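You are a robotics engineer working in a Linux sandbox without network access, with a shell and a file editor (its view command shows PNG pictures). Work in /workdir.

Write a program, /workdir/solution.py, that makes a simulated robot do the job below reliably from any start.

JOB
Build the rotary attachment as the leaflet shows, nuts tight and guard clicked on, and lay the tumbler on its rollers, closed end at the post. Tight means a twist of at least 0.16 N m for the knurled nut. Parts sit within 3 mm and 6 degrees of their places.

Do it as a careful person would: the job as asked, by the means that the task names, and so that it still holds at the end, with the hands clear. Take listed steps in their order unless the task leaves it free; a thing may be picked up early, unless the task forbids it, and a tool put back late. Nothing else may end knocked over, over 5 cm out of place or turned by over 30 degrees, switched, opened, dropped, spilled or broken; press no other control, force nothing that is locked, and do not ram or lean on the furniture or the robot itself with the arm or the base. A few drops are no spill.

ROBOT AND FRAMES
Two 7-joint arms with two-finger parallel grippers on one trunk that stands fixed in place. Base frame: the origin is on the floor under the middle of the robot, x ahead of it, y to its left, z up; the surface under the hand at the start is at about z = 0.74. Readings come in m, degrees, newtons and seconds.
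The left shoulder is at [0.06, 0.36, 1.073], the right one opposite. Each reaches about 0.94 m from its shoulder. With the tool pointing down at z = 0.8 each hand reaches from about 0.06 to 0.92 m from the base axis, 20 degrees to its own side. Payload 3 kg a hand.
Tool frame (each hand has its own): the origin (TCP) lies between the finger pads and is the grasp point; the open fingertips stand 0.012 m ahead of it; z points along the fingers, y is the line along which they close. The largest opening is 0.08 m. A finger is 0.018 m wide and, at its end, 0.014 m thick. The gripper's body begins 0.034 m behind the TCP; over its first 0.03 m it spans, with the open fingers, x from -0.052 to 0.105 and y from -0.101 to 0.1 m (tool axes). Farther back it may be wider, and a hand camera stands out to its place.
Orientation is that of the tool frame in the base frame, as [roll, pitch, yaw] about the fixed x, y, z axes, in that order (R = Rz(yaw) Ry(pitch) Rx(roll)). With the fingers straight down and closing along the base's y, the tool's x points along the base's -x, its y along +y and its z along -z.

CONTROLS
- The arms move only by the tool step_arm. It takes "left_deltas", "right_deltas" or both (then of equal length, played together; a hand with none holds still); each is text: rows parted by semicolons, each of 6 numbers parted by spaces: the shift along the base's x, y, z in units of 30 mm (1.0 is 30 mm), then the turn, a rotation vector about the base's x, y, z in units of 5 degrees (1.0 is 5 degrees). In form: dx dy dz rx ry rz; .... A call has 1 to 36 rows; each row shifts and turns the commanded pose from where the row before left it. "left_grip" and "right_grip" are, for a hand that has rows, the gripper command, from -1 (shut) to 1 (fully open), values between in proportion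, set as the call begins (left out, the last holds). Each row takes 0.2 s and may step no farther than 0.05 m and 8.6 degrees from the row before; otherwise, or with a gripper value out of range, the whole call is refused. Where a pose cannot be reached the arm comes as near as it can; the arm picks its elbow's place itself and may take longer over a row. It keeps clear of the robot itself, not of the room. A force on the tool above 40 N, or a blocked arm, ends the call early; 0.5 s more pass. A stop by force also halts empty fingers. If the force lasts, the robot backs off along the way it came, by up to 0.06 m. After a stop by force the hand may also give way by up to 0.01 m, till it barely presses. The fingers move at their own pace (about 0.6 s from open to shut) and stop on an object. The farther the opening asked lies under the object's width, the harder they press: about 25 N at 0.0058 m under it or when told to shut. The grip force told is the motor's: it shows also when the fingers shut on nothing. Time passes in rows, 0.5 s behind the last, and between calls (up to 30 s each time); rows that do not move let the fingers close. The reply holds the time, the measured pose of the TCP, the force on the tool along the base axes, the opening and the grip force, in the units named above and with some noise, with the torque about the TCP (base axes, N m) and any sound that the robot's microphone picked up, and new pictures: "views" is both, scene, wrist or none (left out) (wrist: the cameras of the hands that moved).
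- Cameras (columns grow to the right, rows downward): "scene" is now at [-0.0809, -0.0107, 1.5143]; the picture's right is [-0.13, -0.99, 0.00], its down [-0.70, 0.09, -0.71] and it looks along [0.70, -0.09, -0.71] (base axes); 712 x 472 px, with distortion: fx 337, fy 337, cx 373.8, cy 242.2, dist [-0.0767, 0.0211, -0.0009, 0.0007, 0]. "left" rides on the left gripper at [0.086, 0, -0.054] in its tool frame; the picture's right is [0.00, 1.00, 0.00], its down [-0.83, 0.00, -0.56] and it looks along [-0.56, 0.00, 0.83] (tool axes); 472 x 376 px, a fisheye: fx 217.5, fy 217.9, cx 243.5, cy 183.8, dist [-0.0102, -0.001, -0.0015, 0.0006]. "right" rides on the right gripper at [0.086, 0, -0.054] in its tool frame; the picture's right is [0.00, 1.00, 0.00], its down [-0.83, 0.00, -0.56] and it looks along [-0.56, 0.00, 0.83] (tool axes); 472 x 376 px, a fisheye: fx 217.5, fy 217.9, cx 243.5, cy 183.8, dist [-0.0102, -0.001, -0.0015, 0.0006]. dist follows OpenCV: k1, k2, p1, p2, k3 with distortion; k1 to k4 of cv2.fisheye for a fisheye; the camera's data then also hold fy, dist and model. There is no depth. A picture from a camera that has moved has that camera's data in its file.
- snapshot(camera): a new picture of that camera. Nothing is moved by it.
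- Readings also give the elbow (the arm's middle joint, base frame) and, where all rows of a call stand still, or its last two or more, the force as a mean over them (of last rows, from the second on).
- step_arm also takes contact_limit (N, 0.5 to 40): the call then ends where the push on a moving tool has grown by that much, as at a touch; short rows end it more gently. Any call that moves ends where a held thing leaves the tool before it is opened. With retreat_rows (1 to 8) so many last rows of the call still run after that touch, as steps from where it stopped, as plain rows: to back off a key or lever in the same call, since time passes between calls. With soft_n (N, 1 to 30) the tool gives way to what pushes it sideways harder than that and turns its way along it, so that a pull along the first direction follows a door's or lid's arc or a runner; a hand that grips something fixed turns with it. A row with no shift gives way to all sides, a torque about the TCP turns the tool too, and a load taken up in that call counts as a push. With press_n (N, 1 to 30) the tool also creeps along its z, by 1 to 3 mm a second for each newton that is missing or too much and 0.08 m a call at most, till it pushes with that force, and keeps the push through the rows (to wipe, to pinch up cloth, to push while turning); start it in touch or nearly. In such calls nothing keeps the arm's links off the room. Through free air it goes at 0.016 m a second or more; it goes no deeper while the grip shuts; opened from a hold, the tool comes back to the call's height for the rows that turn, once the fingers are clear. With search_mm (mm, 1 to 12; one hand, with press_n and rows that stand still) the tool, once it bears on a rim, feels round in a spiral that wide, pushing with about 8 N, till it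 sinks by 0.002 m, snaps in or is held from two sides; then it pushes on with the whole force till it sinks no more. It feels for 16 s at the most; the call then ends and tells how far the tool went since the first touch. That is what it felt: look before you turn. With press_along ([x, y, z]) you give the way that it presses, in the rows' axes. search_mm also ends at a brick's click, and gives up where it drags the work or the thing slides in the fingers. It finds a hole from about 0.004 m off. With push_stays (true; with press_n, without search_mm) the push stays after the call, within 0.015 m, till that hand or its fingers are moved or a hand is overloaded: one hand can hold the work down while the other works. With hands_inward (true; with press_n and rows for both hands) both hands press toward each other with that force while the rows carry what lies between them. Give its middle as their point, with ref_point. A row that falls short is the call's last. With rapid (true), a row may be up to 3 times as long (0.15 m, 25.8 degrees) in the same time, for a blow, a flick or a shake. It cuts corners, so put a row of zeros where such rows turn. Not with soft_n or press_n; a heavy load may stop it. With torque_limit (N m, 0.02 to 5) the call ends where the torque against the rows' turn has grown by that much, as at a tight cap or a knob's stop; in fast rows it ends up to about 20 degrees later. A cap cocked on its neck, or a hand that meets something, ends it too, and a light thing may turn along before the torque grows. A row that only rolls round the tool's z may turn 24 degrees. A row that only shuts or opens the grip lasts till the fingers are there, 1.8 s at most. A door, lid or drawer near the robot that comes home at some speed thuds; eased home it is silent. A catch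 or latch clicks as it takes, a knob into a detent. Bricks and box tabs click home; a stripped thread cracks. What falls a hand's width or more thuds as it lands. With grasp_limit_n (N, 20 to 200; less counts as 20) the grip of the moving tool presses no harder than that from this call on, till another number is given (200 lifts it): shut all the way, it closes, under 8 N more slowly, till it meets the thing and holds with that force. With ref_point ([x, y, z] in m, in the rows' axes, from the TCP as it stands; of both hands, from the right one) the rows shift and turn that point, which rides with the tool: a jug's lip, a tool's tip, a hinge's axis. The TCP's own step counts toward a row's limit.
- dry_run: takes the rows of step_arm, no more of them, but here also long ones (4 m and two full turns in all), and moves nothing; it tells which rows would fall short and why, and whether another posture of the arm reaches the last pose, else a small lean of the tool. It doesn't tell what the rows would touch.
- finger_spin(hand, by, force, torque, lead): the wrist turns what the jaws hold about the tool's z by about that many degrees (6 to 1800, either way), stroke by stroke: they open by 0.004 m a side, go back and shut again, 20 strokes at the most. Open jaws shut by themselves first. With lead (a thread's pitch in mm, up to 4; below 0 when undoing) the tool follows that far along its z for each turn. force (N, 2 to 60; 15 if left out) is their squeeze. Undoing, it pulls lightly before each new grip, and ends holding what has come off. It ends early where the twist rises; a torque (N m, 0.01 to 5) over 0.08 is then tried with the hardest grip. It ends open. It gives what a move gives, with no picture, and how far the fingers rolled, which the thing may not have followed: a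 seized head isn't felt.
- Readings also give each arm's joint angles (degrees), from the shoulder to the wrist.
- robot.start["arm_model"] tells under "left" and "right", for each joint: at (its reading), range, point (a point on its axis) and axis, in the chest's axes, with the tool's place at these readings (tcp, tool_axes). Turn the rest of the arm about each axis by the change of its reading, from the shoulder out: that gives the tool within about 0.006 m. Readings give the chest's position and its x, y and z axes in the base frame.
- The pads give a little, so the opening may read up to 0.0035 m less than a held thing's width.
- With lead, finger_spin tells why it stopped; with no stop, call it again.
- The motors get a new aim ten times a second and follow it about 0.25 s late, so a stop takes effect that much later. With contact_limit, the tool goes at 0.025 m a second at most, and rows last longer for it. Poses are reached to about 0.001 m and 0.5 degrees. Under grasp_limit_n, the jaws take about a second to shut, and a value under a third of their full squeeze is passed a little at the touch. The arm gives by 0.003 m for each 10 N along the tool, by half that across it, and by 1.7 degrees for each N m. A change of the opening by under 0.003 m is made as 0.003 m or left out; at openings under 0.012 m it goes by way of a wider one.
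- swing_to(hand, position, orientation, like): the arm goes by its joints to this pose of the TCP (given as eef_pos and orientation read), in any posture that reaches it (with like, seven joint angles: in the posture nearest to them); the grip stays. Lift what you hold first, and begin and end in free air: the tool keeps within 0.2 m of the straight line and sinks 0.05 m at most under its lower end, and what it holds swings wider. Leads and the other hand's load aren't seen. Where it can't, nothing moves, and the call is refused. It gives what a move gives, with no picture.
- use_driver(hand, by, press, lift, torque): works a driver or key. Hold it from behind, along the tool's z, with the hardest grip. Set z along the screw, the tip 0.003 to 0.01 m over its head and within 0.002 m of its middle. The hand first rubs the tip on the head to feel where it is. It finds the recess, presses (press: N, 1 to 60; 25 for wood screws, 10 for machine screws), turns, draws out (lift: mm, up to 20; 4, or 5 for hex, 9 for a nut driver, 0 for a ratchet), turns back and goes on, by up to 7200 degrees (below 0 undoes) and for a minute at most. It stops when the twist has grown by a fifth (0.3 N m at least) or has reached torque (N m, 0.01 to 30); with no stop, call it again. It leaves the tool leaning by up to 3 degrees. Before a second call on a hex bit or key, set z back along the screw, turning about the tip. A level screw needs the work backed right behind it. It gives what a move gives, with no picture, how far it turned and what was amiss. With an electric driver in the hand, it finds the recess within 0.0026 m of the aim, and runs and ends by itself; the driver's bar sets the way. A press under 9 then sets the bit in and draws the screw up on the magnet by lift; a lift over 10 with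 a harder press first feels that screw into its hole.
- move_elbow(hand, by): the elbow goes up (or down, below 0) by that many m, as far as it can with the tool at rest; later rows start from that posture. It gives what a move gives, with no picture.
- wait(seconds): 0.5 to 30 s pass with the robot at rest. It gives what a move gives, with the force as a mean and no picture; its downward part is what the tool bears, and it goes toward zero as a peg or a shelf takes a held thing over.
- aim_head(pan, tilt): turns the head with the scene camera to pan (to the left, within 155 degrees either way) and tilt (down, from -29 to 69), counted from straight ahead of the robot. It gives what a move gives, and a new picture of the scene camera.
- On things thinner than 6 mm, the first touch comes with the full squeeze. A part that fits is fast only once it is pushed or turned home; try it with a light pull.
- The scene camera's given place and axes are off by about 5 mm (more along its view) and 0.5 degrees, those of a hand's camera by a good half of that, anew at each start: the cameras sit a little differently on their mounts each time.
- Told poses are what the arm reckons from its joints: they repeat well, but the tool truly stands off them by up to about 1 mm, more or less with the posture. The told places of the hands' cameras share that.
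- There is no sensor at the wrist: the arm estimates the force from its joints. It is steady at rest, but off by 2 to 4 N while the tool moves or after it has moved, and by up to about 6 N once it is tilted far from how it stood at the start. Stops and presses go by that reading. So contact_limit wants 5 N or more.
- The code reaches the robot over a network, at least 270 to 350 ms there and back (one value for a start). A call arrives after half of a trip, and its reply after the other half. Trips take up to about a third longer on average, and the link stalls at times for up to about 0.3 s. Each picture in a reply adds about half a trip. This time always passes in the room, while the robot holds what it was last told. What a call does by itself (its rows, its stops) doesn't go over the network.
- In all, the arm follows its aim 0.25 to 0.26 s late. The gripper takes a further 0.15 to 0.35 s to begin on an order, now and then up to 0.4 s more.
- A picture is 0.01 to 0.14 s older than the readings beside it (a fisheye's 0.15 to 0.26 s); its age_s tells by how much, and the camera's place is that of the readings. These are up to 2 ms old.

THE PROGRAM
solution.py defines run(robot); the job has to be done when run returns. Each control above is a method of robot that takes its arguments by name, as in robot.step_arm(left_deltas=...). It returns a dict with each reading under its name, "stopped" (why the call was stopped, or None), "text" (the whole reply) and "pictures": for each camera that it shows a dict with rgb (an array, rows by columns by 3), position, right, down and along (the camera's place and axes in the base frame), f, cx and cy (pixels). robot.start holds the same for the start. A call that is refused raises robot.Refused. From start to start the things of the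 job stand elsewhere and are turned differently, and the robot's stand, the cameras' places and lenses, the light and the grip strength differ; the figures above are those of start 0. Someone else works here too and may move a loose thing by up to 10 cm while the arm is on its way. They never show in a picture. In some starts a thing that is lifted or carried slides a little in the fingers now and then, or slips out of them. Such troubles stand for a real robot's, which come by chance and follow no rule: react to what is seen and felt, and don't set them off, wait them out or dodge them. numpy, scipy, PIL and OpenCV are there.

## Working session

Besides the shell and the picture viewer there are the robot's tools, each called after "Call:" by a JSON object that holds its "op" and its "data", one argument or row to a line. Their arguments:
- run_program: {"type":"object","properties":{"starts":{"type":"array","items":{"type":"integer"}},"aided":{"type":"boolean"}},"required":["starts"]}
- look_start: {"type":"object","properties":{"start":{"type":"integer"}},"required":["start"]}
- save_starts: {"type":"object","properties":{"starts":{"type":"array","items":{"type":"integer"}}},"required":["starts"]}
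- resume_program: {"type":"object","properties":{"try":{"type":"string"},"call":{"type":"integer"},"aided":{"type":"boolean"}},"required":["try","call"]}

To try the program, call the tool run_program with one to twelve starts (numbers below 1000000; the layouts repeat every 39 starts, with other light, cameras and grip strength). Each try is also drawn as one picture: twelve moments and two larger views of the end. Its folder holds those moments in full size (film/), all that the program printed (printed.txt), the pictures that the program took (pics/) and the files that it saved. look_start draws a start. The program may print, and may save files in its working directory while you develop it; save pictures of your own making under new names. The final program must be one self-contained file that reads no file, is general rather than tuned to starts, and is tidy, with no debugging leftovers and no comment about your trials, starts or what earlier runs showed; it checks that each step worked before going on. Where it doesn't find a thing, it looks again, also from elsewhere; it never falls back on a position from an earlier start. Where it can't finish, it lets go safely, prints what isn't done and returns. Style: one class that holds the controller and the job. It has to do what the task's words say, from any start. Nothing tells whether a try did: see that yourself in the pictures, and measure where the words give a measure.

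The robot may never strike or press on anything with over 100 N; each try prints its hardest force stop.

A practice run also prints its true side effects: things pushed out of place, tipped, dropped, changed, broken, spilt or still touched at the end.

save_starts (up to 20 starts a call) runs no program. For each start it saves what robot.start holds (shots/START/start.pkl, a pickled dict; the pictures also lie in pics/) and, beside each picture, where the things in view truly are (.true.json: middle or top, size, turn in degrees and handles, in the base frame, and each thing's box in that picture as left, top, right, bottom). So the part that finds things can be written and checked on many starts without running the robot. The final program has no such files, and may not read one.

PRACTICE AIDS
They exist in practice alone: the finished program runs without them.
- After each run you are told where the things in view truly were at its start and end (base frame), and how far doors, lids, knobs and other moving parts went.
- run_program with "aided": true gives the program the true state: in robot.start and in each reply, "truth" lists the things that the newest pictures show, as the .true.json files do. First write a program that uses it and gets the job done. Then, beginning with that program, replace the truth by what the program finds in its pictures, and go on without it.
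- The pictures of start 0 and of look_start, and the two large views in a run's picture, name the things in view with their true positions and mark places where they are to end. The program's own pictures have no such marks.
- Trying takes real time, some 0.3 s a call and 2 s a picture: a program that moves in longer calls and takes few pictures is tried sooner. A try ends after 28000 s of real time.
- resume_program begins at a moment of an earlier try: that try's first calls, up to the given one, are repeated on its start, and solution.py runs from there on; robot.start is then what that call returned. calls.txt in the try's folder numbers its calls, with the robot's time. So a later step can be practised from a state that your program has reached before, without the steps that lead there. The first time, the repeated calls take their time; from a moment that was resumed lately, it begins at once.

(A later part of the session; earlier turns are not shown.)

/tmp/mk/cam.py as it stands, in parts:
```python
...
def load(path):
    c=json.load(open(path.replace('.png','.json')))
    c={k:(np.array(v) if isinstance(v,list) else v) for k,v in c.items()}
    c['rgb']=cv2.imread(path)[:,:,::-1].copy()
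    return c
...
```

Call:
{"op": "run_program", "data": {
  "starts": [208,209,210,211,212,213,214,215,216,217,218,219]
}}

```text
start 208: the program ran to its end; ended at 888 s after 347 calls; force stops 0; side effects: none; picture: runs/029_start208/film.png
truly, at the start (base frame, m): rotary base middle [0.731, 0.082, 0.776], turned -95.0 degrees; bearing block middle [0.655, 0.313, 0.757], turned 147.0 degrees; bearing block middle [0.814, 0.295, 0.757], turned -179.0 degrees; bearing block middle [0.636, 0.257, 0.757], turned 79.0 degrees; bearing block middle [0.653, 0.371, 0.757], turned -115.0 degrees; stepper motor middle [0.873, 0.378, 0.763], turned 87.0 degrees; drive roller middle [0.682, -0.201, 0.763], turned -90.0 degrees; drive roller middle [0.682, -0.259, 0.763], turned -90.0 degrees; keeper bar middle [0.595, 0.199, 0.758], turned -93.0 degrees; keeper bar middle [0.595, 0.15, 0.758], turned -90.0 degrees; stop post middle [0.595, -0.01, 0.793], turned 0.0 degrees; steel tumbler middle [0.792, -0.118, 0.796], turned 179.0 degrees; knurled nut middle [0.554, 0.025, 0.752], turned 44.0 degrees; knurled nut middle [0.589, 0.113, 0.752], turned 167.0 degrees; gear guard middle [0.575, -0.104, 0.767], turned -142.0 degrees; gripper finger middle [0.595, 0.46, 0.764], turned 8.0 degrees
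truly, at the end (base frame, m): rotary base middle [0.729, 0.08, 0.776], turned -94.0 degrees; bearing block middle [0.744, -0.039, 0.771], turned -94.0 degrees; bearing block middle [0.757, 0.132, 0.771], turned -94.0 degrees; bearing block middle [0.71, 0.136, 0.771], turned 86.0 degrees; bearing block middle [0.696, -0.036, 0.771], turned 86.0 degrees; stepper motor middle [0.737, 0.184, 0.777], turned -94.0 degrees; drive roller middle [0.751, 0.053, 0.784], turned 175.0 degrees; drive roller middle [0.703, 0.058, 0.784], turned 176.0 degrees; keeper bar middle [0.734, 0.134, 0.794], turned -94.0 degrees; keeper bar middle [0.72, -0.037, 0.794], turned 86.0 degrees; stop post middle [0.722, -0.01, 0.802], turned -19.0 degrees; steel tumbler middle [0.727, 0.053, 0.817], turned -4.0 degrees; knurled nut middle [0.72, -0.038, 0.806], turned -10.0 degrees; knurled nut middle [0.733, 0.134, 0.806], turned 157.0 degrees; gear guard middle [0.735, 0.159, 0.781], turned -94.0 degrees; lens brush middle [0.505, -0.5, 0.791], turned -90.0 degrees
  72.0 s  bearing block: done
  93.1 s  bearing block: done
 122.7 s  bearing block: done
 163.7 s  the bearing block is held up 41 mm above its place
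 176.5 s  bearing block: done
 218.7 s  motor: done
 251.5 s  roller: done
 287.6 s  roller: done
 310.2 s  the keeper bar is held up 10 mm above its place
 321.2 s  keeper bar: done
 346.7 s  keeper bar: done
 503.3 s  knurled nut: done
 762.8 s  knurled nut: done
 814.6 s  gear guard: done
 846.4 s  stop post: done
 883.2 s  tumbler: done
 888.0 s  The attachment is built and the tumbler lies on its rollers.

start 209: the program ran to its end; ended at 1085 s after 402 calls; force stops 0; side effects: none; picture: runs/029_start209/film.png
truly, at the start (base frame, m): rotary base middle [0.797, 0.163, 0.776], turned -92.0 degrees; bearing block middle [0.773, 0.434, 0.757], turned 141.0 degrees; bearing block middle [0.787, 0.347, 0.757], turned 151.0 degrees; bearing block middle [0.7, 0.395, 0.757], turned -82.0 degrees; bearing block middle [0.749, 0.48, 0.757], turned -103.0 degrees; stepper motor middle [0.854, 0.445, 0.763], turned 109.0 degrees; drive roller middle [0.732, -0.101, 0.763], turned -90.0 degrees; drive roller middle [0.732, -0.159, 0.763], turned -90.0 degrees; keeper bar middle [0.646, 0.291, 0.758], turned -86.0 degrees; keeper bar middle [0.644, 0.252, 0.758], turned -89.0 degrees; stop post middle [0.645, 0.09, 0.793], turned 0.0 degrees; steel tumbler middle [0.838, -0.026, 0.796], turned 174.0 degrees; knurled nut middle [0.638, 0.212, 0.752], turned 3.0 degrees; knurled nut middle [0.664, 0.135, 0.752], turned 126.0 degrees; gear guard middle [0.651, -0.02, 0.767], turned -99.0 degrees; dropper bottle middle [0.555, -0.32, 0.784], turned -90.0 degrees
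truly, at the end (base frame, m): rotary base middle [0.789, 0.162, 0.776], turned -94.0 degrees; bearing block middle [0.805, 0.043, 0.771], turned 86.0 degrees; bearing block middle [0.769, 0.218, 0.771], turned -94.0 degrees; bearing block middle [0.757, 0.047, 0.771], turned 86.0 degrees; stepper motor middle [0.796, 0.266, 0.777], turned -95.0 degrees; drive roller middle [0.812, 0.138, 0.784], turned 176.0 degrees; drive roller middle [0.763, 0.141, 0.784], turned 176.0 degrees; keeper bar middle [0.793, 0.216, 0.794], turned -94.0 degrees; keeper bar middle [0.781, 0.044, 0.794], turned 86.0 degrees; stop post middle [0.782, 0.072, 0.802], turned 11.0 degrees; steel tumbler middle [0.787, 0.135, 0.816], turned -3.0 degrees; knurled nut middle [0.781, 0.045, 0.806], turned -53.0 degrees; knurled nut middle [0.793, 0.216, 0.806], turned -2.0 degrees; gear guard middle [0.795, 0.242, 0.781], turned 86.0 degrees; lens brush middle [0.555, -0.4, 0.791], turned -90.0 degrees; dropper bottle middle [0.555, -0.32, 0.784], turned -90.0 degrees
  89.5 s  bearing block: done
 111.6 s  bearing block: done
 139.3 s  bearing block: done
 197.5 s  the bearing block slipped out of the fingers
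 288.9 s  bearing block: done
 336.1 s  motor: done
 386.7 s  roller: done
 425.3 s  roller: done
 443.3 s  the keeper bar is held up 25 mm above its place
 451.3 s  the keeper bar is held up 11 mm above its place
 462.5 s  keeper bar: done
 487.5 s  keeper bar: done
 512.1 s  the knurled nut is held up 7 mm above its place
 663.2 s  knurled nut: done
 959.5 s  knurled nut: done
1009.4 s  gear guard: done
1048.8 s  stop post: done
1080.0 s  tumbler: done
1084.9 s  The attachment is built and the tumbler lies on its rollers.

start 210: the program ran to its end; ended at 1211 s after 385 calls; force stops 0; side effects: none; picture: runs/029_start210/film.png
truly, at the start (base frame, m): rotary base middle [0.79, 0.014, 0.776], turned -96.0 degrees; bearing block middle [0.676, 0.308, 0.757], turned -148.0 degrees; bearing block middle [0.857, 0.286, 0.757], turned -58.0 degrees; bearing block middle [0.755, 0.2, 0.757], turned -152.0 degrees; bearing block middle [0.936, 0.298, 0.757], turned 138.0 degrees; stepper motor middle [0.755, 0.306, 0.763], turned 25.0 degrees; drive roller middle [0.732, -0.251, 0.763], turned -90.0 degrees; drive roller middle [0.732, -0.309, 0.763], turned -90.0 degrees; keeper bar middle [0.645, 0.15, 0.758], turned -90.0 degrees; keeper bar middle [0.647, 0.076, 0.75], turned -89.0 degrees; stop post middle [0.645, -0.06, 0.793], turned 0.0 degrees; steel tumbler middle [0.756, -0.186, 0.796], turned 7.0 degrees; knurled nut middle [0.682, -0.009, 0.752], turned 164.0 degrees; knurled nut middle [0.63, -0.001, 0.752], turned -107.0 degrees; gear guard middle [0.646, -0.157, 0.767], turned 54.0 degrees; gripper finger middle [0.645, 0.41, 0.764], turned 8.0 degrees
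truly, at the end (base frame, m): rotary base middle [0.789, 0.014, 0.776], turned -95.0 degrees; bearing block middle [0.755, -0.101, 0.771], turned 85.0 degrees; bearing block middle [0.771, 0.07, 0.771], turned -95.0 degrees; bearing block middle [0.802, -0.106, 0.771], turned 85.0 degrees; stepper motor middle [0.799, 0.118, 0.777], turned -95.0 degrees; drive roller middle [0.811, -0.014, 0.784], turned 175.0 degrees; drive roller middle [0.763, -0.008, 0.784], turned 175.0 degrees; keeper bar middle [0.778, -0.104, 0.794], turned -95.0 degrees; keeper bar middle [0.795, 0.068, 0.794], turned -95.0 degrees; stop post middle [0.781, -0.075, 0.802], turned -19.0 degrees; steel tumbler middle [0.787, -0.011, 0.817], turned 175.0 degrees; knurled nut middle [0.794, 0.068, 0.806], turned 34.0 degrees; knurled nut middle [0.779, -0.103, 0.806], turned 55.0 degrees; gear guard middle [0.797, 0.094, 0.781], turned -95.0 degrees; dropper bottle middle [0.555, -0.47, 0.784], turned -90.0 degrees; lens brush middle [0.555, -0.55, 0.791], turned -90.0 degrees
  74.5 s  bearing block: done
 106.6 s  bearing block: done
 196.7 s  the bearing block slipped out of the fingers
 385.9 s  bearing block: done
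 521.7 s  bearing block: done
 561.2 s  motor: done
 590.0 s  roller: done
 625.5 s  roller: done
 652.4 s  keeper bar: done
 681.0 s  keeper bar: done
 852.6 s  knurled nut: done
 881.4 s  the knurled nut is held up 10 mm above its place
1038.5 s  knurled nut: done
1098.7 s  gear guard: done
1124.2 s  the stop post is held up 3 mm above its place
1145.0 s  stop post: done
1202.9 s  tumbler: done
1210.8 s  The attachment is built and the tumbler lies on its rollers.

start 211: the program ran to its end; ended at 725 s after 176 calls; force stops 0; side effects: none; picture: runs/029_start211/film.png
truly, at the start (base frame, m): rotary base middle [0.804, 0.075, 0.776], turned -85.0 degrees; bearing block middle [0.866, 0.273, 0.757], turned 120.0 degrees; bearing block middle [0.724, 0.339, 0.757], turned -99.0 degrees; bearing block middle [0.648, 0.297, 0.757], turned 70.0 degrees; bearing block middle [0.93, 0.268, 0.757], turned 56.0 degrees; stepper motor middle [0.923, 0.39, 0.763], turned 33.0 degrees; drive roller middle [0.732, -0.201, 0.763], turned -90.0 degrees; drive roller middle [0.732, -0.259, 0.763], turned -90.0 degrees; keeper bar middle [0.645, 0.2, 0.758], turned -90.0 degrees; keeper bar middle [0.645, 0.15, 0.758], turned -90.0 degrees; stop post middle [0.645, -0.01, 0.793], turned 0.0 degrees; steel tumbler middle [0.84, -0.124, 0.796], turned 91.0 degrees; knurled nut middle [0.645, 0.113, 0.752], turned 95.0 degrees; knurled nut middle [0.63, 0.029, 0.752], turned 133.0 degrees; gear guard middle [0.641, -0.128, 0.767], turned -66.0 degrees; gripper finger middle [0.645, 0.46, 0.764], turned 8.0 degrees
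truly, at the end (base frame, m): rotary base middle [0.803, 0.075, 0.776], turned -85.0 degrees; bearing block middle [0.822, 0.131, 0.771], turned 96.0 degrees; bearing block middle [0.838, -0.041, 0.771], turned 96.0 degrees; bearing block middle [0.774, 0.126, 0.771], turned 96.0 degrees; bearing block middle [0.79, -0.044, 0.771], turned 95.0 degrees; stepper motor middle [1.015, 0.373, 0.768], turned 166.0 degrees; drive roller middle [0.732, -0.201, 0.763], turned -90.0 degrees; drive roller middle [0.732, -0.259, 0.763], turned -90.0 degrees; keeper bar middle [0.645, 0.2, 0.758], turned -90.0 degrees; keeper bar middle [0.645, 0.15, 0.758], turned -90.0 degrees; stop post middle [0.734, 0.32, 0.788], turned 15.0 degrees; steel tumbler middle [0.639, 0.285, 0.796], turned 91.0 degrees; knurled nut middle [0.645, 0.113, 0.752], turned 95.0 degrees; knurled nut middle [0.63, 0.029, 0.752], turned 133.0 degrees; gear guard middle [0.641, -0.128, 0.767], turned -66.0 degrees; lens brush middle [0.555, -0.5, 0.791], turned -90.0 degrees
  70.3 s  bearing block: done
  93.2 s  bearing block: done
 374.6 s  bearing block: done
 423.1 s  bearing block: done
 445.4 s  the motor slipped out of the fingers
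 582.5 s  no hand had room for the motor
 599.5 s  no hand had room for the motor
 613.2 s  no hand had room for the motor
 626.9 s  no hand had room for the motor
 643.3 s  no hand had room for the motor
 657.1 s  no hand had room for the motor
 672.0 s  no hand had room for the motor
 687.4 s  no hand had room for the motor
 702.3 s  no hand had room for the motor
 717.2 s  no hand had room for the motor
 725.3 s  Not done: motor not in place, roller not in place, roller not in place, keeper bar not in place, keeper bar not in place, knurled nut not in place, knurled nut not in place, gear guard not in place, stop post not in place, tumbler not in place

start 212: the program ran to its end; ended at 1117 s after 376 calls; force stops 0; side effects: none; picture: runs/029_start212/film.png
truly, at the start (base frame, m): rotary base middle [0.749, -0.045, 0.776], turned -97.0 degrees; bearing block middle [0.612, 0.173, 0.757], turned -139.0 degrees; bearing block middle [0.581, 0.29, 0.757], turned 29.0 degrees; bearing block middle [0.642, 0.271, 0.757], turned 32.0 degrees; bearing block middle [0.798, 0.171, 0.757], turned 130.0 degrees; stepper motor middle [0.714, 0.216, 0.763], turned 88.0 degrees; drive roller middle [0.682, -0.301, 0.763], turned -90.0 degrees; drive roller middle [0.682, -0.359, 0.763], turned -90.0 degrees; keeper bar middle [0.597, 0.095, 0.758], turned -97.0 degrees; keeper bar middle [0.594, 0.047, 0.758], turned -97.0 degrees; stop post middle [0.595, -0.11, 0.793], turned 0.0 degrees; steel tumbler middle [0.74, -0.235, 0.796], turned 0.0 degrees; knurled nut middle [0.604, -0.075, 0.752], turned -2.0 degrees; knurled nut middle [0.649, -0.065, 0.75], turned 80.0 degrees; gear guard middle [0.615, -0.235, 0.767], turned -73.0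 degrees; swab tube middle [0.585, -0.52, 0.786], turned -90.0 degrees
truly, at the end (base frame, m): rotary base middle [0.749, -0.044, 0.776], turned -96.0 degrees; bearing block middle [0.731, 0.012, 0.771], turned -96.0 degrees; bearing block middle [0.759, -0.164, 0.771], turned 84.0 degrees; bearing block middle [0.712, -0.159, 0.771], turned -97.0 degrees; stepper motor middle [0.761, 0.059, 0.777], turned -96.0 degrees; drive roller middle [0.77, -0.07, 0.784], turned 174.0 degrees; drive roller middle [0.722, -0.066, 0.784], turned 173.0 degrees; keeper bar middle [0.736, -0.161, 0.794], turned -96.0 degrees; keeper bar middle [0.755, 0.009, 0.794], turned -97.0 degrees; stop post middle [0.739, -0.134, 0.802], turned 24.0 degrees; steel tumbler middle [0.746, -0.071, 0.816], turned -7.0 degrees; knurled nut middle [0.755, 0.01, 0.806], turned 1.0 degrees; knurled nut middle [0.736, -0.161, 0.806], turned -25.0 degrees; gear guard middle [0.758, 0.035, 0.781], turned -96.0 degrees; dropper bottle middle [0.505, -0.52, 0.784], turned -90.0 degrees; lens brush middle [0.505, -0.6, 0.791], turned -90.0 degrees
  69.3 s  bearing block: done
  91.4 s  bearing block: done
 185.1 s  bearing block: done
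 216.2 s  the bearing block is held up 41 mm above its place
 228.8 s  bearing block: done
 255.7 s  the motor is not where it was; looking for it
 369.2 s  motor: done
 402.1 s  roller: done
 428.5 s  roller: done
 444.5 s  the keeper bar is not where it was; looking for it
 486.7 s  keeper bar: done
 502.5 s  the keeper bar is not where it was; looking for it
 541.8 s  the fingers did not close on the keeper bar as they should
 560.3 s  the keeper bar is not where it was; looking for it
 610.2 s  keeper bar: done
 758.5 s  knurled nut: done
 805.3 s  the knurled nut is held up 9 mm above its place
 970.2 s  knurled nut: done
1024.2 s  gear guard: done
1063.4 s  stop post: done
1108.4 s  tumbler: done
1116.3 s  The attachment is built and the tumbler lies on its rollers.

start 213: the program ran to its end; ended at 871 s after 324 calls; force stops 0; side effects: none; picture: runs/029_start213/film.png
truly, at the start (base frame, m): rotary base middle [0.729, -0.038, 0.776], turned -88.0 degrees; bearing block middle [0.574, 0.207, 0.757], turned -14.0 degrees; bearing block middle [0.646, 0.26, 0.757], turned -94.0 degrees; bearing block middle [0.769, 0.183, 0.757], turned 124.0 degrees; bearing block middle [0.594, 0.316, 0.757], turned -144.0 degrees; stepper motor middle [0.72, 0.255, 0.763], turned -79.0 degrees; drive roller middle [0.682, -0.301, 0.763], turned -90.0 degrees; drive roller middle [0.682, -0.359, 0.763], turned -90.0 degrees; keeper bar middle [0.595, 0.1, 0.758], turned -90.0 degrees; keeper bar middle [0.595, 0.05, 0.758], turned -90.0 degrees; stop post middle [0.595, -0.11, 0.793], turned 0.0 degrees; steel tumbler middle [0.701, -0.226, 0.796], turned -2.0 degrees; knurled nut middle [0.551, -0.011, 0.752], turned 4.0 degrees;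 knurled nut middle [0.542, -0.055, 0.748], turned -24.0 degrees; gear guard middle [0.581, -0.192, 0.767], turned -94.0 degrees; swab tube middle [0.585, -0.52, 0.786], turned -90.0 degrees
truly, at the end (base frame, m): rotary base middle [0.727, -0.038, 0.776], turned -87.0 degrees; bearing block middle [0.701, 0.015, 0.771], turned 92.0 degrees; bearing block middle [0.757, -0.155, 0.771], turned 93.0 degrees; bearing block middle [0.749, 0.017, 0.771], turned 93.0 degrees; bearing block middle [0.709, -0.157, 0.771], turned 93.0 degrees; stepper motor middle [0.723, 0.066, 0.777], turned -88.0 degrees; drive roller middle [0.752, -0.06, 0.784], turned -177.0 degrees; drive roller middle [0.704, -0.062, 0.784], turned -177.0 degrees; keeper bar middle [0.733, -0.156, 0.794], turned -87.0 degrees; keeper bar middle [0.725, 0.016, 0.794], turned -88.0 degrees; stop post middle [0.731, -0.128, 0.802], turned 17.0 degrees; steel tumbler middle [0.728, -0.065, 0.816], turned 2.0 degrees; knurled nut middle [0.725, 0.016, 0.806], turned -132.0 degrees; knurled nut middle [0.733, -0.156, 0.806], turned 36.0 degrees; gear guard middle [0.724, 0.042, 0.781], turned -87.0 degrees; dropper bottle middle [0.505, -0.52, 0.784], turned -90.0 degrees
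  72.3 s  bearing block: done
  97.0 s  the bearing block is held up 14 mm above its place
 108.7 s  bearing block: done
 166.7 s  bearing block: done
 252.3 s  bearing block: done
 288.7 s  motor: done
 322.1 s  roller: done
 350.1 s  roller: done
 374.8 s  keeper bar: done
 396.1 s  keeper bar: done
 556.4 s  knurled nut: done
 581.6 s  the knurled nut is held up 10 mm above its place
 589.5 s  the knurled nut is held up 10 mm above its place
 734.9 s  knurled nut: done
 763.8 s  the gear guard is held up 9 mm above its place
 789.2 s  gear guard: done
 823.2 s  stop post: done
 863.2 s  tumbler: done
 870.6 s  The attachment is built and the tumbler lies on its rollers.

start 214: the program ran to its end; ended at 896 s after 326 calls; force stops 0; side effects: none; picture: runs/029_start214/film.png
truly, at the start (base frame, m): rotary base middle [0.746, 0.135, 0.776], turned -97.0 degrees; bearing block middle [0.877, 0.392, 0.757], turned -30.0 degrees; bearing block middle [0.548, 0.425, 0.757], turned 40.0 degrees; bearing block middle [0.655, 0.349, 0.757], turned -138.0 degrees; bearing block middle [0.873, 0.447, 0.757], turned -134.0 degrees; stepper motor middle [0.655, 0.432, 0.763], turned 52.0 degrees; drive roller middle [0.682, -0.151, 0.763], turned -90.0 degrees; drive roller middle [0.682, -0.209, 0.763], turned -90.0 degrees; keeper bar middle [0.596, 0.256, 0.758], turned -92.0 degrees; keeper bar middle [0.595, 0.2, 0.758], turned -90.0 degrees; stop post middle [0.595, 0.04, 0.793], turned 0.0 degrees; steel tumbler middle [0.762, -0.071, 0.796], turned 11.0 degrees; knurled nut middle [0.582, 0.126, 0.752], turned 44.0 degrees; knurled nut middle [0.528, 0.05, 0.747], turned -14.0 degrees; gear guard middle [0.592, -0.058, 0.767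], turned -78.0 degrees; inspection torch middle [0.665, -0.37, 0.787], turned -90.0 degrees
truly, at the end (base frame, m): rotary base middle [0.745, 0.135, 0.776], turned -98.0 degrees; bearing block middle [0.754, 0.014, 0.771], turned -97.0 degrees; bearing block middle [0.729, 0.192, 0.771], turned 82.0 degrees; bearing block middle [0.706, 0.02, 0.771], turned 83.0 degrees; stepper motor middle [0.759, 0.238, 0.777], turned -98.0 degrees; drive roller middle [0.766, 0.108, 0.784], turned 173.0 degrees; drive roller middle [0.718, 0.113, 0.784], turned 173.0 degrees; keeper bar middle [0.73, 0.017, 0.794], turned -97.0 degrees; keeper bar middle [0.753, 0.189, 0.794], turned -98.0 degrees; stop post middle [0.734, 0.046, 0.802], turned -7.0 degrees; steel tumbler middle [0.742, 0.108, 0.817], turned -8.0 degrees; knurled nut middle [0.752, 0.188, 0.806], turned 103.0 degrees; knurled nut middle [0.73, 0.018, 0.806], turned 106.0 degrees; gear guard middle [0.756, 0.213, 0.781], turned 82.0 degrees; lens brush middle [0.505, -0.45, 0.791], turned -90.0 degrees; dropper bottle middle [0.505, -0.37, 0.784], turned -90.0 degrees
  75.8 s  bearing block: done
 101.0 s  bearing block: done
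 177.8 s  bearing block: done
 247.1 s  bearing block: done
 319.9 s  motor: done
 362.7 s  roller: done
 399.5 s  roller: done
 424.9 s  the keeper bar is held up 11 mm above its place
 436.2 s  keeper bar: done
 453.7 s  the keeper bar is held up 10 mm above its place
 465.1 s  keeper bar: done
 618.6 s  knurled nut: done
 761.2 s  knurled nut: done
 826.7 s  gear guard: done
 857.6 s  stop post: done
 890.9 s  tumbler: done
 895.5 s  The attachment is built and the tumbler lies on its rollers.

start 215: the program ran to its end; ended at 786 s after 299 calls; force stops 0; side effects: none; picture: runs/029_start215/film.png
truly, at the start (base frame, m): rotary base middle [0.74, 0.171, 0.776], turned -89.0 degrees; bearing block middle [0.628, 0.393, 0.757], turned 158.0 degrees; bearing block middle [0.566, 0.447, 0.757], turned 138.0 degrees; bearing block middle [0.773, 0.358, 0.757], turned 118.0 degrees; bearing block middle [0.724, 0.41, 0.757], turned 71.0 degrees; stepper motor middle [0.884, 0.493, 0.763], turned -140.0 degrees; drive roller middle [0.682, -0.101, 0.763], turned -90.0 degrees; drive roller middle [0.682, -0.159, 0.763], turned -90.0 degrees; keeper bar middle [0.597, 0.292, 0.758], turned -84.0 degrees; keeper bar middle [0.595, 0.25, 0.758], turned -90.0 degrees; stop post middle [0.595, 0.09, 0.793], turned 0.0 degrees; steel tumbler middle [0.766, -0.018, 0.796], turned -4.0 degrees; knurled nut middle [0.542, 0.197, 0.75], turned -97.0 degrees; knurled nut middle [0.634, 0.157, 0.752], turned 169.0 degrees; gear guard middle [0.617, -0.005, 0.767], turned 40.0 degrees; inspection torch middle [0.665, -0.32, 0.787], turned -90.0 degrees
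truly, at the end (base frame, m): rotary base middle [0.74, 0.17, 0.776], turned -89.0 degrees; bearing block middle [0.766, 0.053, 0.771], turned -89.0 degrees; bearing block middle [0.718, 0.052, 0.771], turned 91.0 degrees; bearing block middle [0.715, 0.224, 0.771], turned 91.0 degrees; stepper motor middle [0.738, 0.274, 0.777], turned -89.0 degrees; drive roller middle [0.765, 0.146, 0.784], turned -179.0 degrees; drive roller middle [0.717, 0.147, 0.784], turned -179.0 degrees; keeper bar middle [0.743, 0.052, 0.794], turned -89.0 degrees; keeper bar middle [0.74, 0.225, 0.794], turned -89.0 degrees; stop post middle [0.742, 0.08, 0.802], turned -14.0 degrees; steel tumbler middle [0.741, 0.145, 0.817], turned -179.0 degrees; knurled nut middle [0.743, 0.052, 0.806], turned -100.0 degrees; knurled nut middle [0.739, 0.224, 0.806], turned 111.0 degrees; gear guard middle [0.739, 0.25, 0.781], turned 91.0 degrees; lens brush middle [0.505, -0.4, 0.791], turned -90.0 degrees; dropper bottle middle [0.505, -0.32, 0.784], turned -90.0 degrees
  74.0 s  bearing block: done
  95.7 s  bearing block: done
 147.3 s  bearing block: done
 175.9 s  bearing block: done
 208.5 s  motor: done
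 233.2 s  roller: done
 265.1 s  roller: done
 282.9 s  the keeper bar is held up 25 mm above its place
 294.8 s  keeper bar: done
 316.0 s  keeper bar: done
 331.2 s  the knurled nut is held up 9 mm above its place
 475.8 s  knurled nut: done
 514.6 s  the knurled nut is held up 8 mm above its place
 663.5 s  knurled nut: done
 715.5 s  gear guard: done
 745.5 s  stop post: done
 780.8 s  tumbler: done
 785.8 s  The attachment is built and the tumbler lies on its rollers.

start 216: the program ran to its end; ended at 858 s after 314 calls; force stops 0; side effects: none; picture: runs/029_start216/film.png
truly, at the start (base frame, m): rotary base middle [0.748, 0.128, 0.776], turned -82.0 degrees; bearing block middle [0.548, 0.276, 0.757], turned -154.0 degrees; bearing block middle [0.569, 0.396, 0.757], turned -8.0 degrees; bearing block middle [0.629, 0.295, 0.757], turned 20.0 degrees; bearing block middle [0.664, 0.355, 0.757], turned 97.0 degrees; stepper motor middle [0.872, 0.346, 0.763], turned 123.0 degrees; drive roller middle [0.682, -0.201, 0.763], turned -90.0 degrees; drive roller middle [0.682, -0.259, 0.763], turned -90.0 degrees; keeper bar middle [0.595, 0.2, 0.758], turned -90.0 degrees; keeper bar middle [0.595, 0.15, 0.758], turned -90.0 degrees; stop post middle [0.595, -0.01, 0.793], turned 0.0 degrees; steel tumbler middle [0.776, -0.089, 0.796], turned 22.0 degrees; knurled nut middle [0.541, 0.068, 0.748], turned -121.0 degrees; knurled nut middle [0.604, 0.058, 0.752], turned -30.0 degrees; gear guard middle [0.539, -0.132, 0.767], turned -3.0 degrees; gripper finger middle [0.595, 0.46, 0.764], turned 8.0 degrees
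truly, at the end (base frame, m): rotary base middle [0.747, 0.129, 0.776], turned -82.0 degrees; bearing block middle [0.787, 0.016, 0.771], turned -82.0 degrees; bearing block middle [0.741, 0.008, 0.771], turned 99.0 degrees; bearing block middle [0.715, 0.178, 0.771], turned 98.0 degrees; stepper motor middle [0.733, 0.231, 0.777], turned -82.0 degrees; drive roller middle [0.774, 0.109, 0.784], turned -172.0 degrees; drive roller middle [0.727, 0.1, 0.784], turned -171.0 degrees; keeper bar middle [0.74, 0.182, 0.794], turned -82.0 degrees; keeper bar middle [0.764, 0.012, 0.794], turned -81.0 degrees; stop post middle [0.76, 0.039, 0.802], turned 24.0 degrees; steel tumbler middle [0.751, 0.103, 0.817], turned -172.0 degrees; knurled nut middle [0.764, 0.012, 0.806], turned 118.0 degrees; knurled nut middle [0.739, 0.182, 0.806], turned 90.0 degrees; gear guard middle [0.736, 0.207, 0.781], turned 98.0 degrees; lens brush middle [0.505, -0.5, 0.791], turned -90.0 degrees; dropper bottle middle [0.505, -0.42, 0.784], turned -90.0 degrees
  75.0 s  bearing block: done
  98.2 s  bearing block: done
 156.4 s  bearing block: done
 192.7 s  bearing block: done
 237.8 s  motor: done
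 306.6 s  roller: done
 342.3 s  roller: done
 366.4 s  the keeper bar is held up 10 mm above its place
 377.6 s  keeper bar: done
 397.5 s  keeper bar: done
 560.0 s  knurled nut: done
 583.8 s  the knurled nut is held up 10 mm above its place
 735.0 s  knurled nut: done
 788.9 s  gear guard: done
 818.7 s  stop post: done
 852.8 s  tumbler: done
 858.1 s  The attachment is built and the tumbler lies on its rollers.

start 217: the program ran to its end; ended at 830 s after 310 calls; force stops 0; side effects: none; picture: runs/029_start217/film.png
truly, at the start (base frame, m): rotary base middle [0.747, -0.021, 0.776], turned -90.0 degrees; bearing block middle [0.598, 0.261, 0.757], turned 6.0 degrees; bearing block middle [0.855, 0.249, 0.757], turned -139.0 degrees; bearing block middle [0.539, 0.133, 0.757], turned 79.0 degrees; bearing block middle [0.576, 0.191, 0.757], turned 151.0 degrees; stepper motor middle [0.672, 0.196, 0.763], turned -166.0 degrees; drive roller middle [0.682, -0.301, 0.763], turned -90.0 degrees; drive roller middle [0.682, -0.359, 0.763], turned -90.0 degrees; keeper bar middle [0.595, 0.1, 0.758], turned -90.0 degrees; keeper bar middle [0.593, 0.061, 0.758], turned -91.0 degrees; stop post middle [0.595, -0.11, 0.793], turned 0.0 degrees; steel tumbler middle [0.75, -0.226, 0.796], turned -167.0 degrees; knurled nut middle [0.592, -0.046, 0.752], turned -91.0 degrees; knurled nut middle [0.533, -0.118, 0.751], turned -90.0 degrees; gear guard middle [0.603, -0.203, 0.767], turned -122.0 degrees; gripper finger middle [0.595, 0.36, 0.764], turned 8.0 degrees
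truly, at the end (base frame, m): rotary base middle [0.746, -0.021, 0.776], turned -89.0 degrees; bearing block middle [0.723, -0.139, 0.771], turned -90.0 degrees; bearing block middle [0.722, 0.033, 0.771], turned 90.0 degrees; bearing block middle [0.771, -0.139, 0.771], turned 91.0 degrees; stepper motor middle [0.745, 0.083, 0.777], turned -89.0 degrees; drive roller middle [0.77, -0.045, 0.784], turned -180.0 degrees; drive roller middle [0.722, -0.045, 0.784], turned -180.0 degrees; keeper bar middle [0.747, -0.139, 0.794], turned -89.0 degrees; keeper bar middle [0.745, 0.033, 0.794], turned -90.0 degrees; stop post middle [0.747, -0.111, 0.802], turned 15.0 degrees; steel tumbler middle [0.746, -0.048, 0.816], turned -180.0 degrees; knurled nut middle [0.745, 0.033, 0.806], turned -160.0 degrees; knurled nut middle [0.747, -0.139, 0.806], turned 149.0 degrees; gear guard middle [0.745, 0.058, 0.781], turned 91.0 degrees; dropper bottle middle [0.505, -0.52, 0.784], turned -90.0 degrees; lens brush middle [0.505, -0.6, 0.791], turned -90.0 degrees
  72.3 s  bearing block: done
  95.2 s  bearing block: done
 150.3 s  bearing block: done
 183.3 s  bearing block: done
 210.3 s  motor: done
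 242.5 s  roller: done
 268.5 s  roller: done
 293.5 s  keeper bar: done
 314.6 s  keeper bar: done
 473.7 s  knurled nut: done
 688.5 s  knurled nut: done
 741.4 s  gear guard: done
 780.6 s  stop post: done
 822.8 s  tumbler: done
 830.1 s  The attachment is built and the tumbler lies on its rollers.

start 218: the program ran to its end; ended at 884 s after 326 calls; force stops 0; side effects: none; picture: runs/029_start218/film.png
truly, at the start (base frame, m): rotary base middle [0.758, 0.007, 0.776], turned -86.0 degrees; bearing block middle [0.738, 0.323, 0.757], turned 39.0 degrees; bearing block middle [0.604, 0.206, 0.757], turned -149.0 degrees; bearing block middle [0.577, 0.357, 0.757], turned 18.0 degrees; bearing block middle [0.746, 0.18, 0.757], turned -69.0 degrees; stepper motor middle [0.689, 0.247, 0.763], turned -83.0 degrees; drive roller middle [0.682, -0.251, 0.763], turned -90.0 degrees; drive roller middle [0.682, -0.309, 0.763], turned -90.0 degrees; keeper bar middle [0.595, 0.15, 0.758], turned -90.0 degrees; keeper bar middle [0.593, 0.116, 0.758], turned -91.0 degrees; stop post middle [0.595, -0.06, 0.793], turned 0.0 degrees; steel tumbler middle [0.698, -0.189, 0.796], turned 3.0 degrees; knurled nut middle [0.538, 0.044, 0.747], turned -96.0 degrees; knurled nut middle [0.6, -0.128, 0.747], turned 82.0 degrees; gear guard middle [0.539, -0.214, 0.767], turned -12.0 degrees; gripper finger middle [0.595, 0.41, 0.764], turned 8.0 degrees
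truly, at the end (base frame, m): rotary base middle [0.756, 0.007, 0.776], turned -86.0 degrees; bearing block middle [0.789, -0.109, 0.771], turned 95.0 degrees; bearing block middle [0.728, 0.059, 0.771], turned -85.0 degrees; bearing block middle [0.742, -0.112, 0.771], turned 95.0 degrees; bearing block middle [0.776, 0.063, 0.771], turned -86.0 degrees; stepper motor middle [0.749, 0.111, 0.777], turned -85.0 degrees; drive roller middle [0.782, -0.016, 0.784], turned -176.0 degrees; drive roller middle [0.734, -0.019, 0.784], turned -176.0 degrees; keeper bar middle [0.765, -0.111, 0.794], turned -85.0 degrees; keeper bar middle [0.752, 0.061, 0.794], turned -86.0 degrees; stop post middle [0.763, -0.083, 0.802], turned 4.0 degrees; steel tumbler middle [0.758, -0.02, 0.817], turned 4.0 degrees; knurled nut middle [0.752, 0.061, 0.806], turned -111.0 degrees; knurled nut middle [0.765, -0.11, 0.806], turned 40.0 degrees; gear guard middle [0.75, 0.087, 0.781], turned -85.0 degrees; dropper bottle middle [0.505, -0.47, 0.784], turned -90.0 degrees
  71.7 s  bearing block: done
  94.5 s  bearing block: done
 147.6 s  bearing block: done
 217.6 s  bearing block: done
 249.6 s  motor: done
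 313.3 s  roller: done
 338.3 s  roller: done
 360.0 s  the hand has no room to bring the keeper bar home as it is held
 389.8 s  keeper bar: done
 418.5 s  keeper bar: done
 580.2 s  knurled nut: done
 748.9 s  knurled nut: done
 800.2 s  gear guard: done
 842.9 s  stop post: done
 878.5 s  tumbler: done
 883.6 s  The attachment is built and the tumbler lies on its rollers.

start 219: the program ran to its end; ended at 1078 s after 432 calls; force stops 0; side effects: none; picture: runs/029_start219/film.png
truly, at the start (base frame, m): rotary base middle [0.732, 0.074, 0.776], turned -90.0 degrees; bearing block middle [0.662, 0.321, 0.757], turned 33.0 degrees; bearing block middle [0.594, 0.307, 0.757], turned 179.0 degrees; bearing block middle [0.72, 0.302, 0.757], turned 1.0 degrees; bearing block middle [0.657, 0.412, 0.757], turned -101.0 degrees; stepper motor middle [0.812, 0.323, 0.763], turned -72.0 degrees; drive roller middle [0.682, -0.201, 0.763], turned -90.0 degrees; drive roller middle [0.682, -0.259, 0.763], turned -90.0 degrees; keeper bar middle [0.593, 0.208, 0.758], turned -91.0 degrees; keeper bar middle [0.595, 0.15, 0.758], turned -90.0 degrees; stop post middle [0.595, -0.01, 0.793], turned 0.0 degrees; steel tumbler middle [0.78, -0.128, 0.796], turned -104.0 degrees; knurled nut middle [0.57, 0.071, 0.752], turned 143.0 degrees; knurled nut middle [0.628, 0.051, 0.752], turned -164.0 degrees; gear guard middle [0.62, -0.128, 0.767], turned -96.0 degrees; gripper finger middle [0.595, 0.46, 0.764], turned 8.0 degrees
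truly, at the end (base frame, m): rotary base middle [0.728, 0.076, 0.776], turned -89.0 degrees; bearing block middle [0.703, 0.13, 0.771], turned 92.0 degrees; bearing block middle [0.755, -0.042, 0.771], turned 92.0 degrees; bearing block middle [0.751, 0.13, 0.771], turned 92.0 degrees; bearing block middle [0.708, -0.042, 0.771], turned 92.0 degrees; stepper motor middle [0.726, 0.18, 0.777], turned -89.0 degrees; drive roller middle [0.753, 0.05, 0.784], turned -179.0 degrees; drive roller middle [0.705, 0.052, 0.784], turned -178.0 degrees; keeper bar middle [0.732, -0.042, 0.794], turned 92.0 degrees; keeper bar middle [0.727, 0.13, 0.794], turned -89.0 degrees; stop post middle [0.731, -0.014, 0.802], turned -26.0 degrees; steel tumbler middle [0.729, 0.05, 0.817], turned 2.0 degrees; knurled nut middle [0.731, -0.042, 0.806], turned -16.0 degrees; knurled nut middle [0.727, 0.13, 0.806], turned 90.0 degrees; gear guard middle [0.726, 0.156, 0.781], turned -89.0 degrees; lens brush middle [0.505, -0.5, 0.791], turned -90.0 degrees
  92.9 s  bearing block: done
 116.1 s  bearing block: done
 144.0 s  bearing block: done
 210.5 s  bearing block: done
 238.5 s  motor: done
 267.9 s  roller: done
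 305.3 s  roller: done
 327.8 s  the keeper bar is held up 11 mm above its place
 339.0 s  keeper bar: done
 349.6 s  the keeper bar slipped out of the fingers
 435.0 s  keeper bar: done
 457.6 s  the knurled nut is held up 11 mm above its place
 465.6 s  the knurled nut is held up 11 mm above its place
 473.6 s  the knurled nut is held up 11 mm above its place
 481.4 s  the knurled nut is held up 11 mm above its place
 495.2 s  the knurled nut is held up 10 mm above its place
 503.1 s  the knurled nut is held up 10 mm above its place
 511.1 s  the knurled nut is held up 10 mm above its place
 519.0 s  the knurled nut is held up 10 mm above its place
 528.1 s  the knurled nut does not go in
 703.5 s  knurled nut: done
 725.9 s  the knurled nut is held up 9 mm above its place
 961.8 s  knurled nut: done
1001.0 s  gear guard: done
1032.1 s  stop post: done
1072.6 s  tumbler: done
1077.8 s  The attachment is built and the tumbler lies on its rollers.
```

View /workdir/runs/029_start211/film.png

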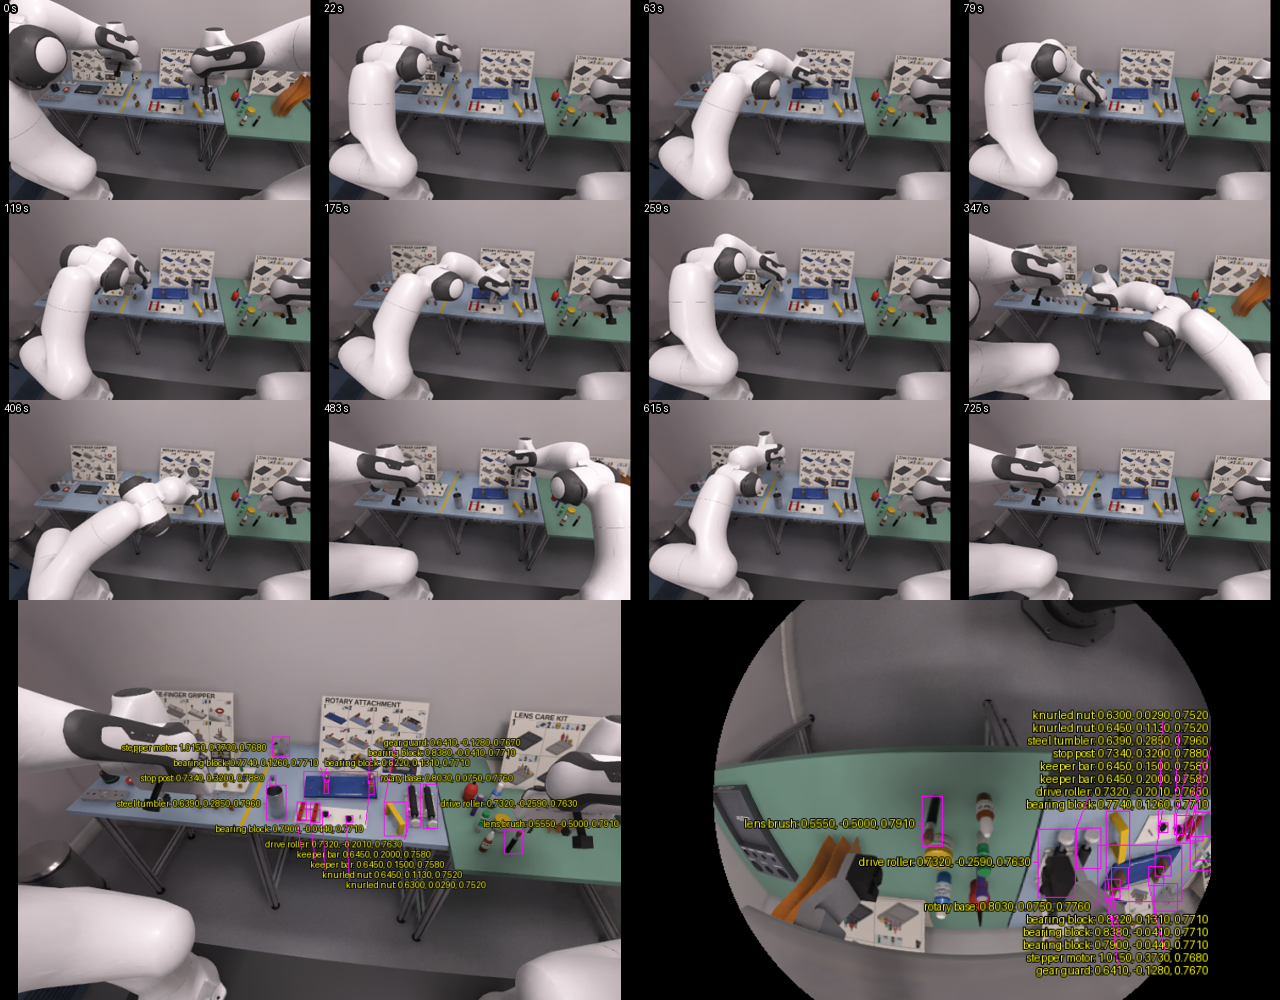

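```bash
cd /workdir/runs/029_start211; sed -n 98,112p calls.txt; ls pics | grep png | tr '\n' ' ' | cut -c1-2500; echo; cat pics/$(ls pics | grep json | sed -n 60p)
```

```text
98 414.2 s step_arm
99 415.9 s step_arm
100 419.2 s step_arm
101 421.1 s step_arm
102 423.1 s step_arm
103 434.0 s step_arm
104 435.3 s step_arm
105 436.8 s step_arm
106 439.5 s step_arm
107 441.4 s step_arm
108 445.4 s step_arm
109 446.8 s step_arm
110 448.9 s step_arm
111 456.4 s step_arm
112 458.7 s step_arm
000_left.png 000_right.png 000_scene.png 001_right.png 002_right.png 004_right.png 005_right.png 008_left.png 010_left.png 011_left.png 013_left.png 014_left.png 020_left.png 026_left.png 027_left.png 033_left.png 038_left.png 040_left.png 049_left.png 050_left.png 059_left.png 060_left.png 069_left.png 070_left.png 079_left.png 080_left.png 088_left.png 091_right.png 099_right.png 100_right.png 104_right.png 109_right.png 114_left.png 118_left.png 121_left.png 122_left.png 124_left.png 128_left.png 131_left.png 137_left.png 138_left.png 139_left.png 141_left.png 143_left.png 144_left.png 146_right.png 147_right.png 149_right.png 150_right.png 155_left.png 156_left.png 157_left.png 158_left.png 159_left.png 161_left.png 162_left.png 163_left.png 164_left.png 167_left.png 168_left.png 169_left.png 170_left.png 171_left.png 173_left.png 174_left.png 175_left.png 178_left.png 179_left.png 180_left.png 182_left.png 183_left.png 184_left.png 185_left.png 186_left.png 188_left.png 189_left.png 191_left.png 193_left.png 194_left.png 195_left.png 197_left.png 198_left.png 199_left.png 201_left.png 203_left.png 204_left.png 206_left.png 207_left.png 208_left.png 210_left.png 

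{"position": [0.8079, 0.3724, 0.9448], "right": [0.0068, 1.0, -0.0004], "down": [0.6548, -0.0041, 0.7558], "along": [0.7557, -0.0054, -0.6548], "f": 217.5, "cx": 243.5, "cy": 183.8, "fy": 217.9, "dist": [-0.0102, -0.001, -0.0015, 0.0006], "model": "fisheye", "age_s": 0.173}
```

```bash
cd /workdir/runs/029_start211; python - <<'E'
import cv2,numpy as np,json
ns=['128_left','131_left','137_left','138_left','139_left','141_left']
ims=[]
for n in ns:
    im=cv2.imread(f'pics/{n}.png')[::-1,::-1].copy(); im=cv2.resize(im,None,fx=1.5,fy=1.5); cv2.putText(im,n,(5,20),0,.6,(0,255,255),1); ims.append(im)
    j=json.load(open(f'pics/{n}.json')); print(n,j['position'],j['along'])
cv2.imwrite('/workdir/dev/m.png',np.vstack([np.hstack(ims[:3]),np.hstack(ims[3:])]))
E
```

```text
128_left [0.6778, -0.056, 0.8331] [0.9449, 0.089, -0.315]
131_left [0.9666, 0.4022, 0.9257] [-0.0719, -0.0201, -0.9973]
137_left [0.9649, 0.4007, 1.04] [-0.0716, -0.0174, -0.9973]
138_left [0.6528, 0.3745, 1.0185] [0.5604, 0.0028, -0.8282]
139_left [0.5334, 0.3205, 0.972] [0.5288, 0.1931, -0.8265]
141_left [0.6884, 0.3304, 0.9722] [0.046, -0.5593, -0.8277]
```

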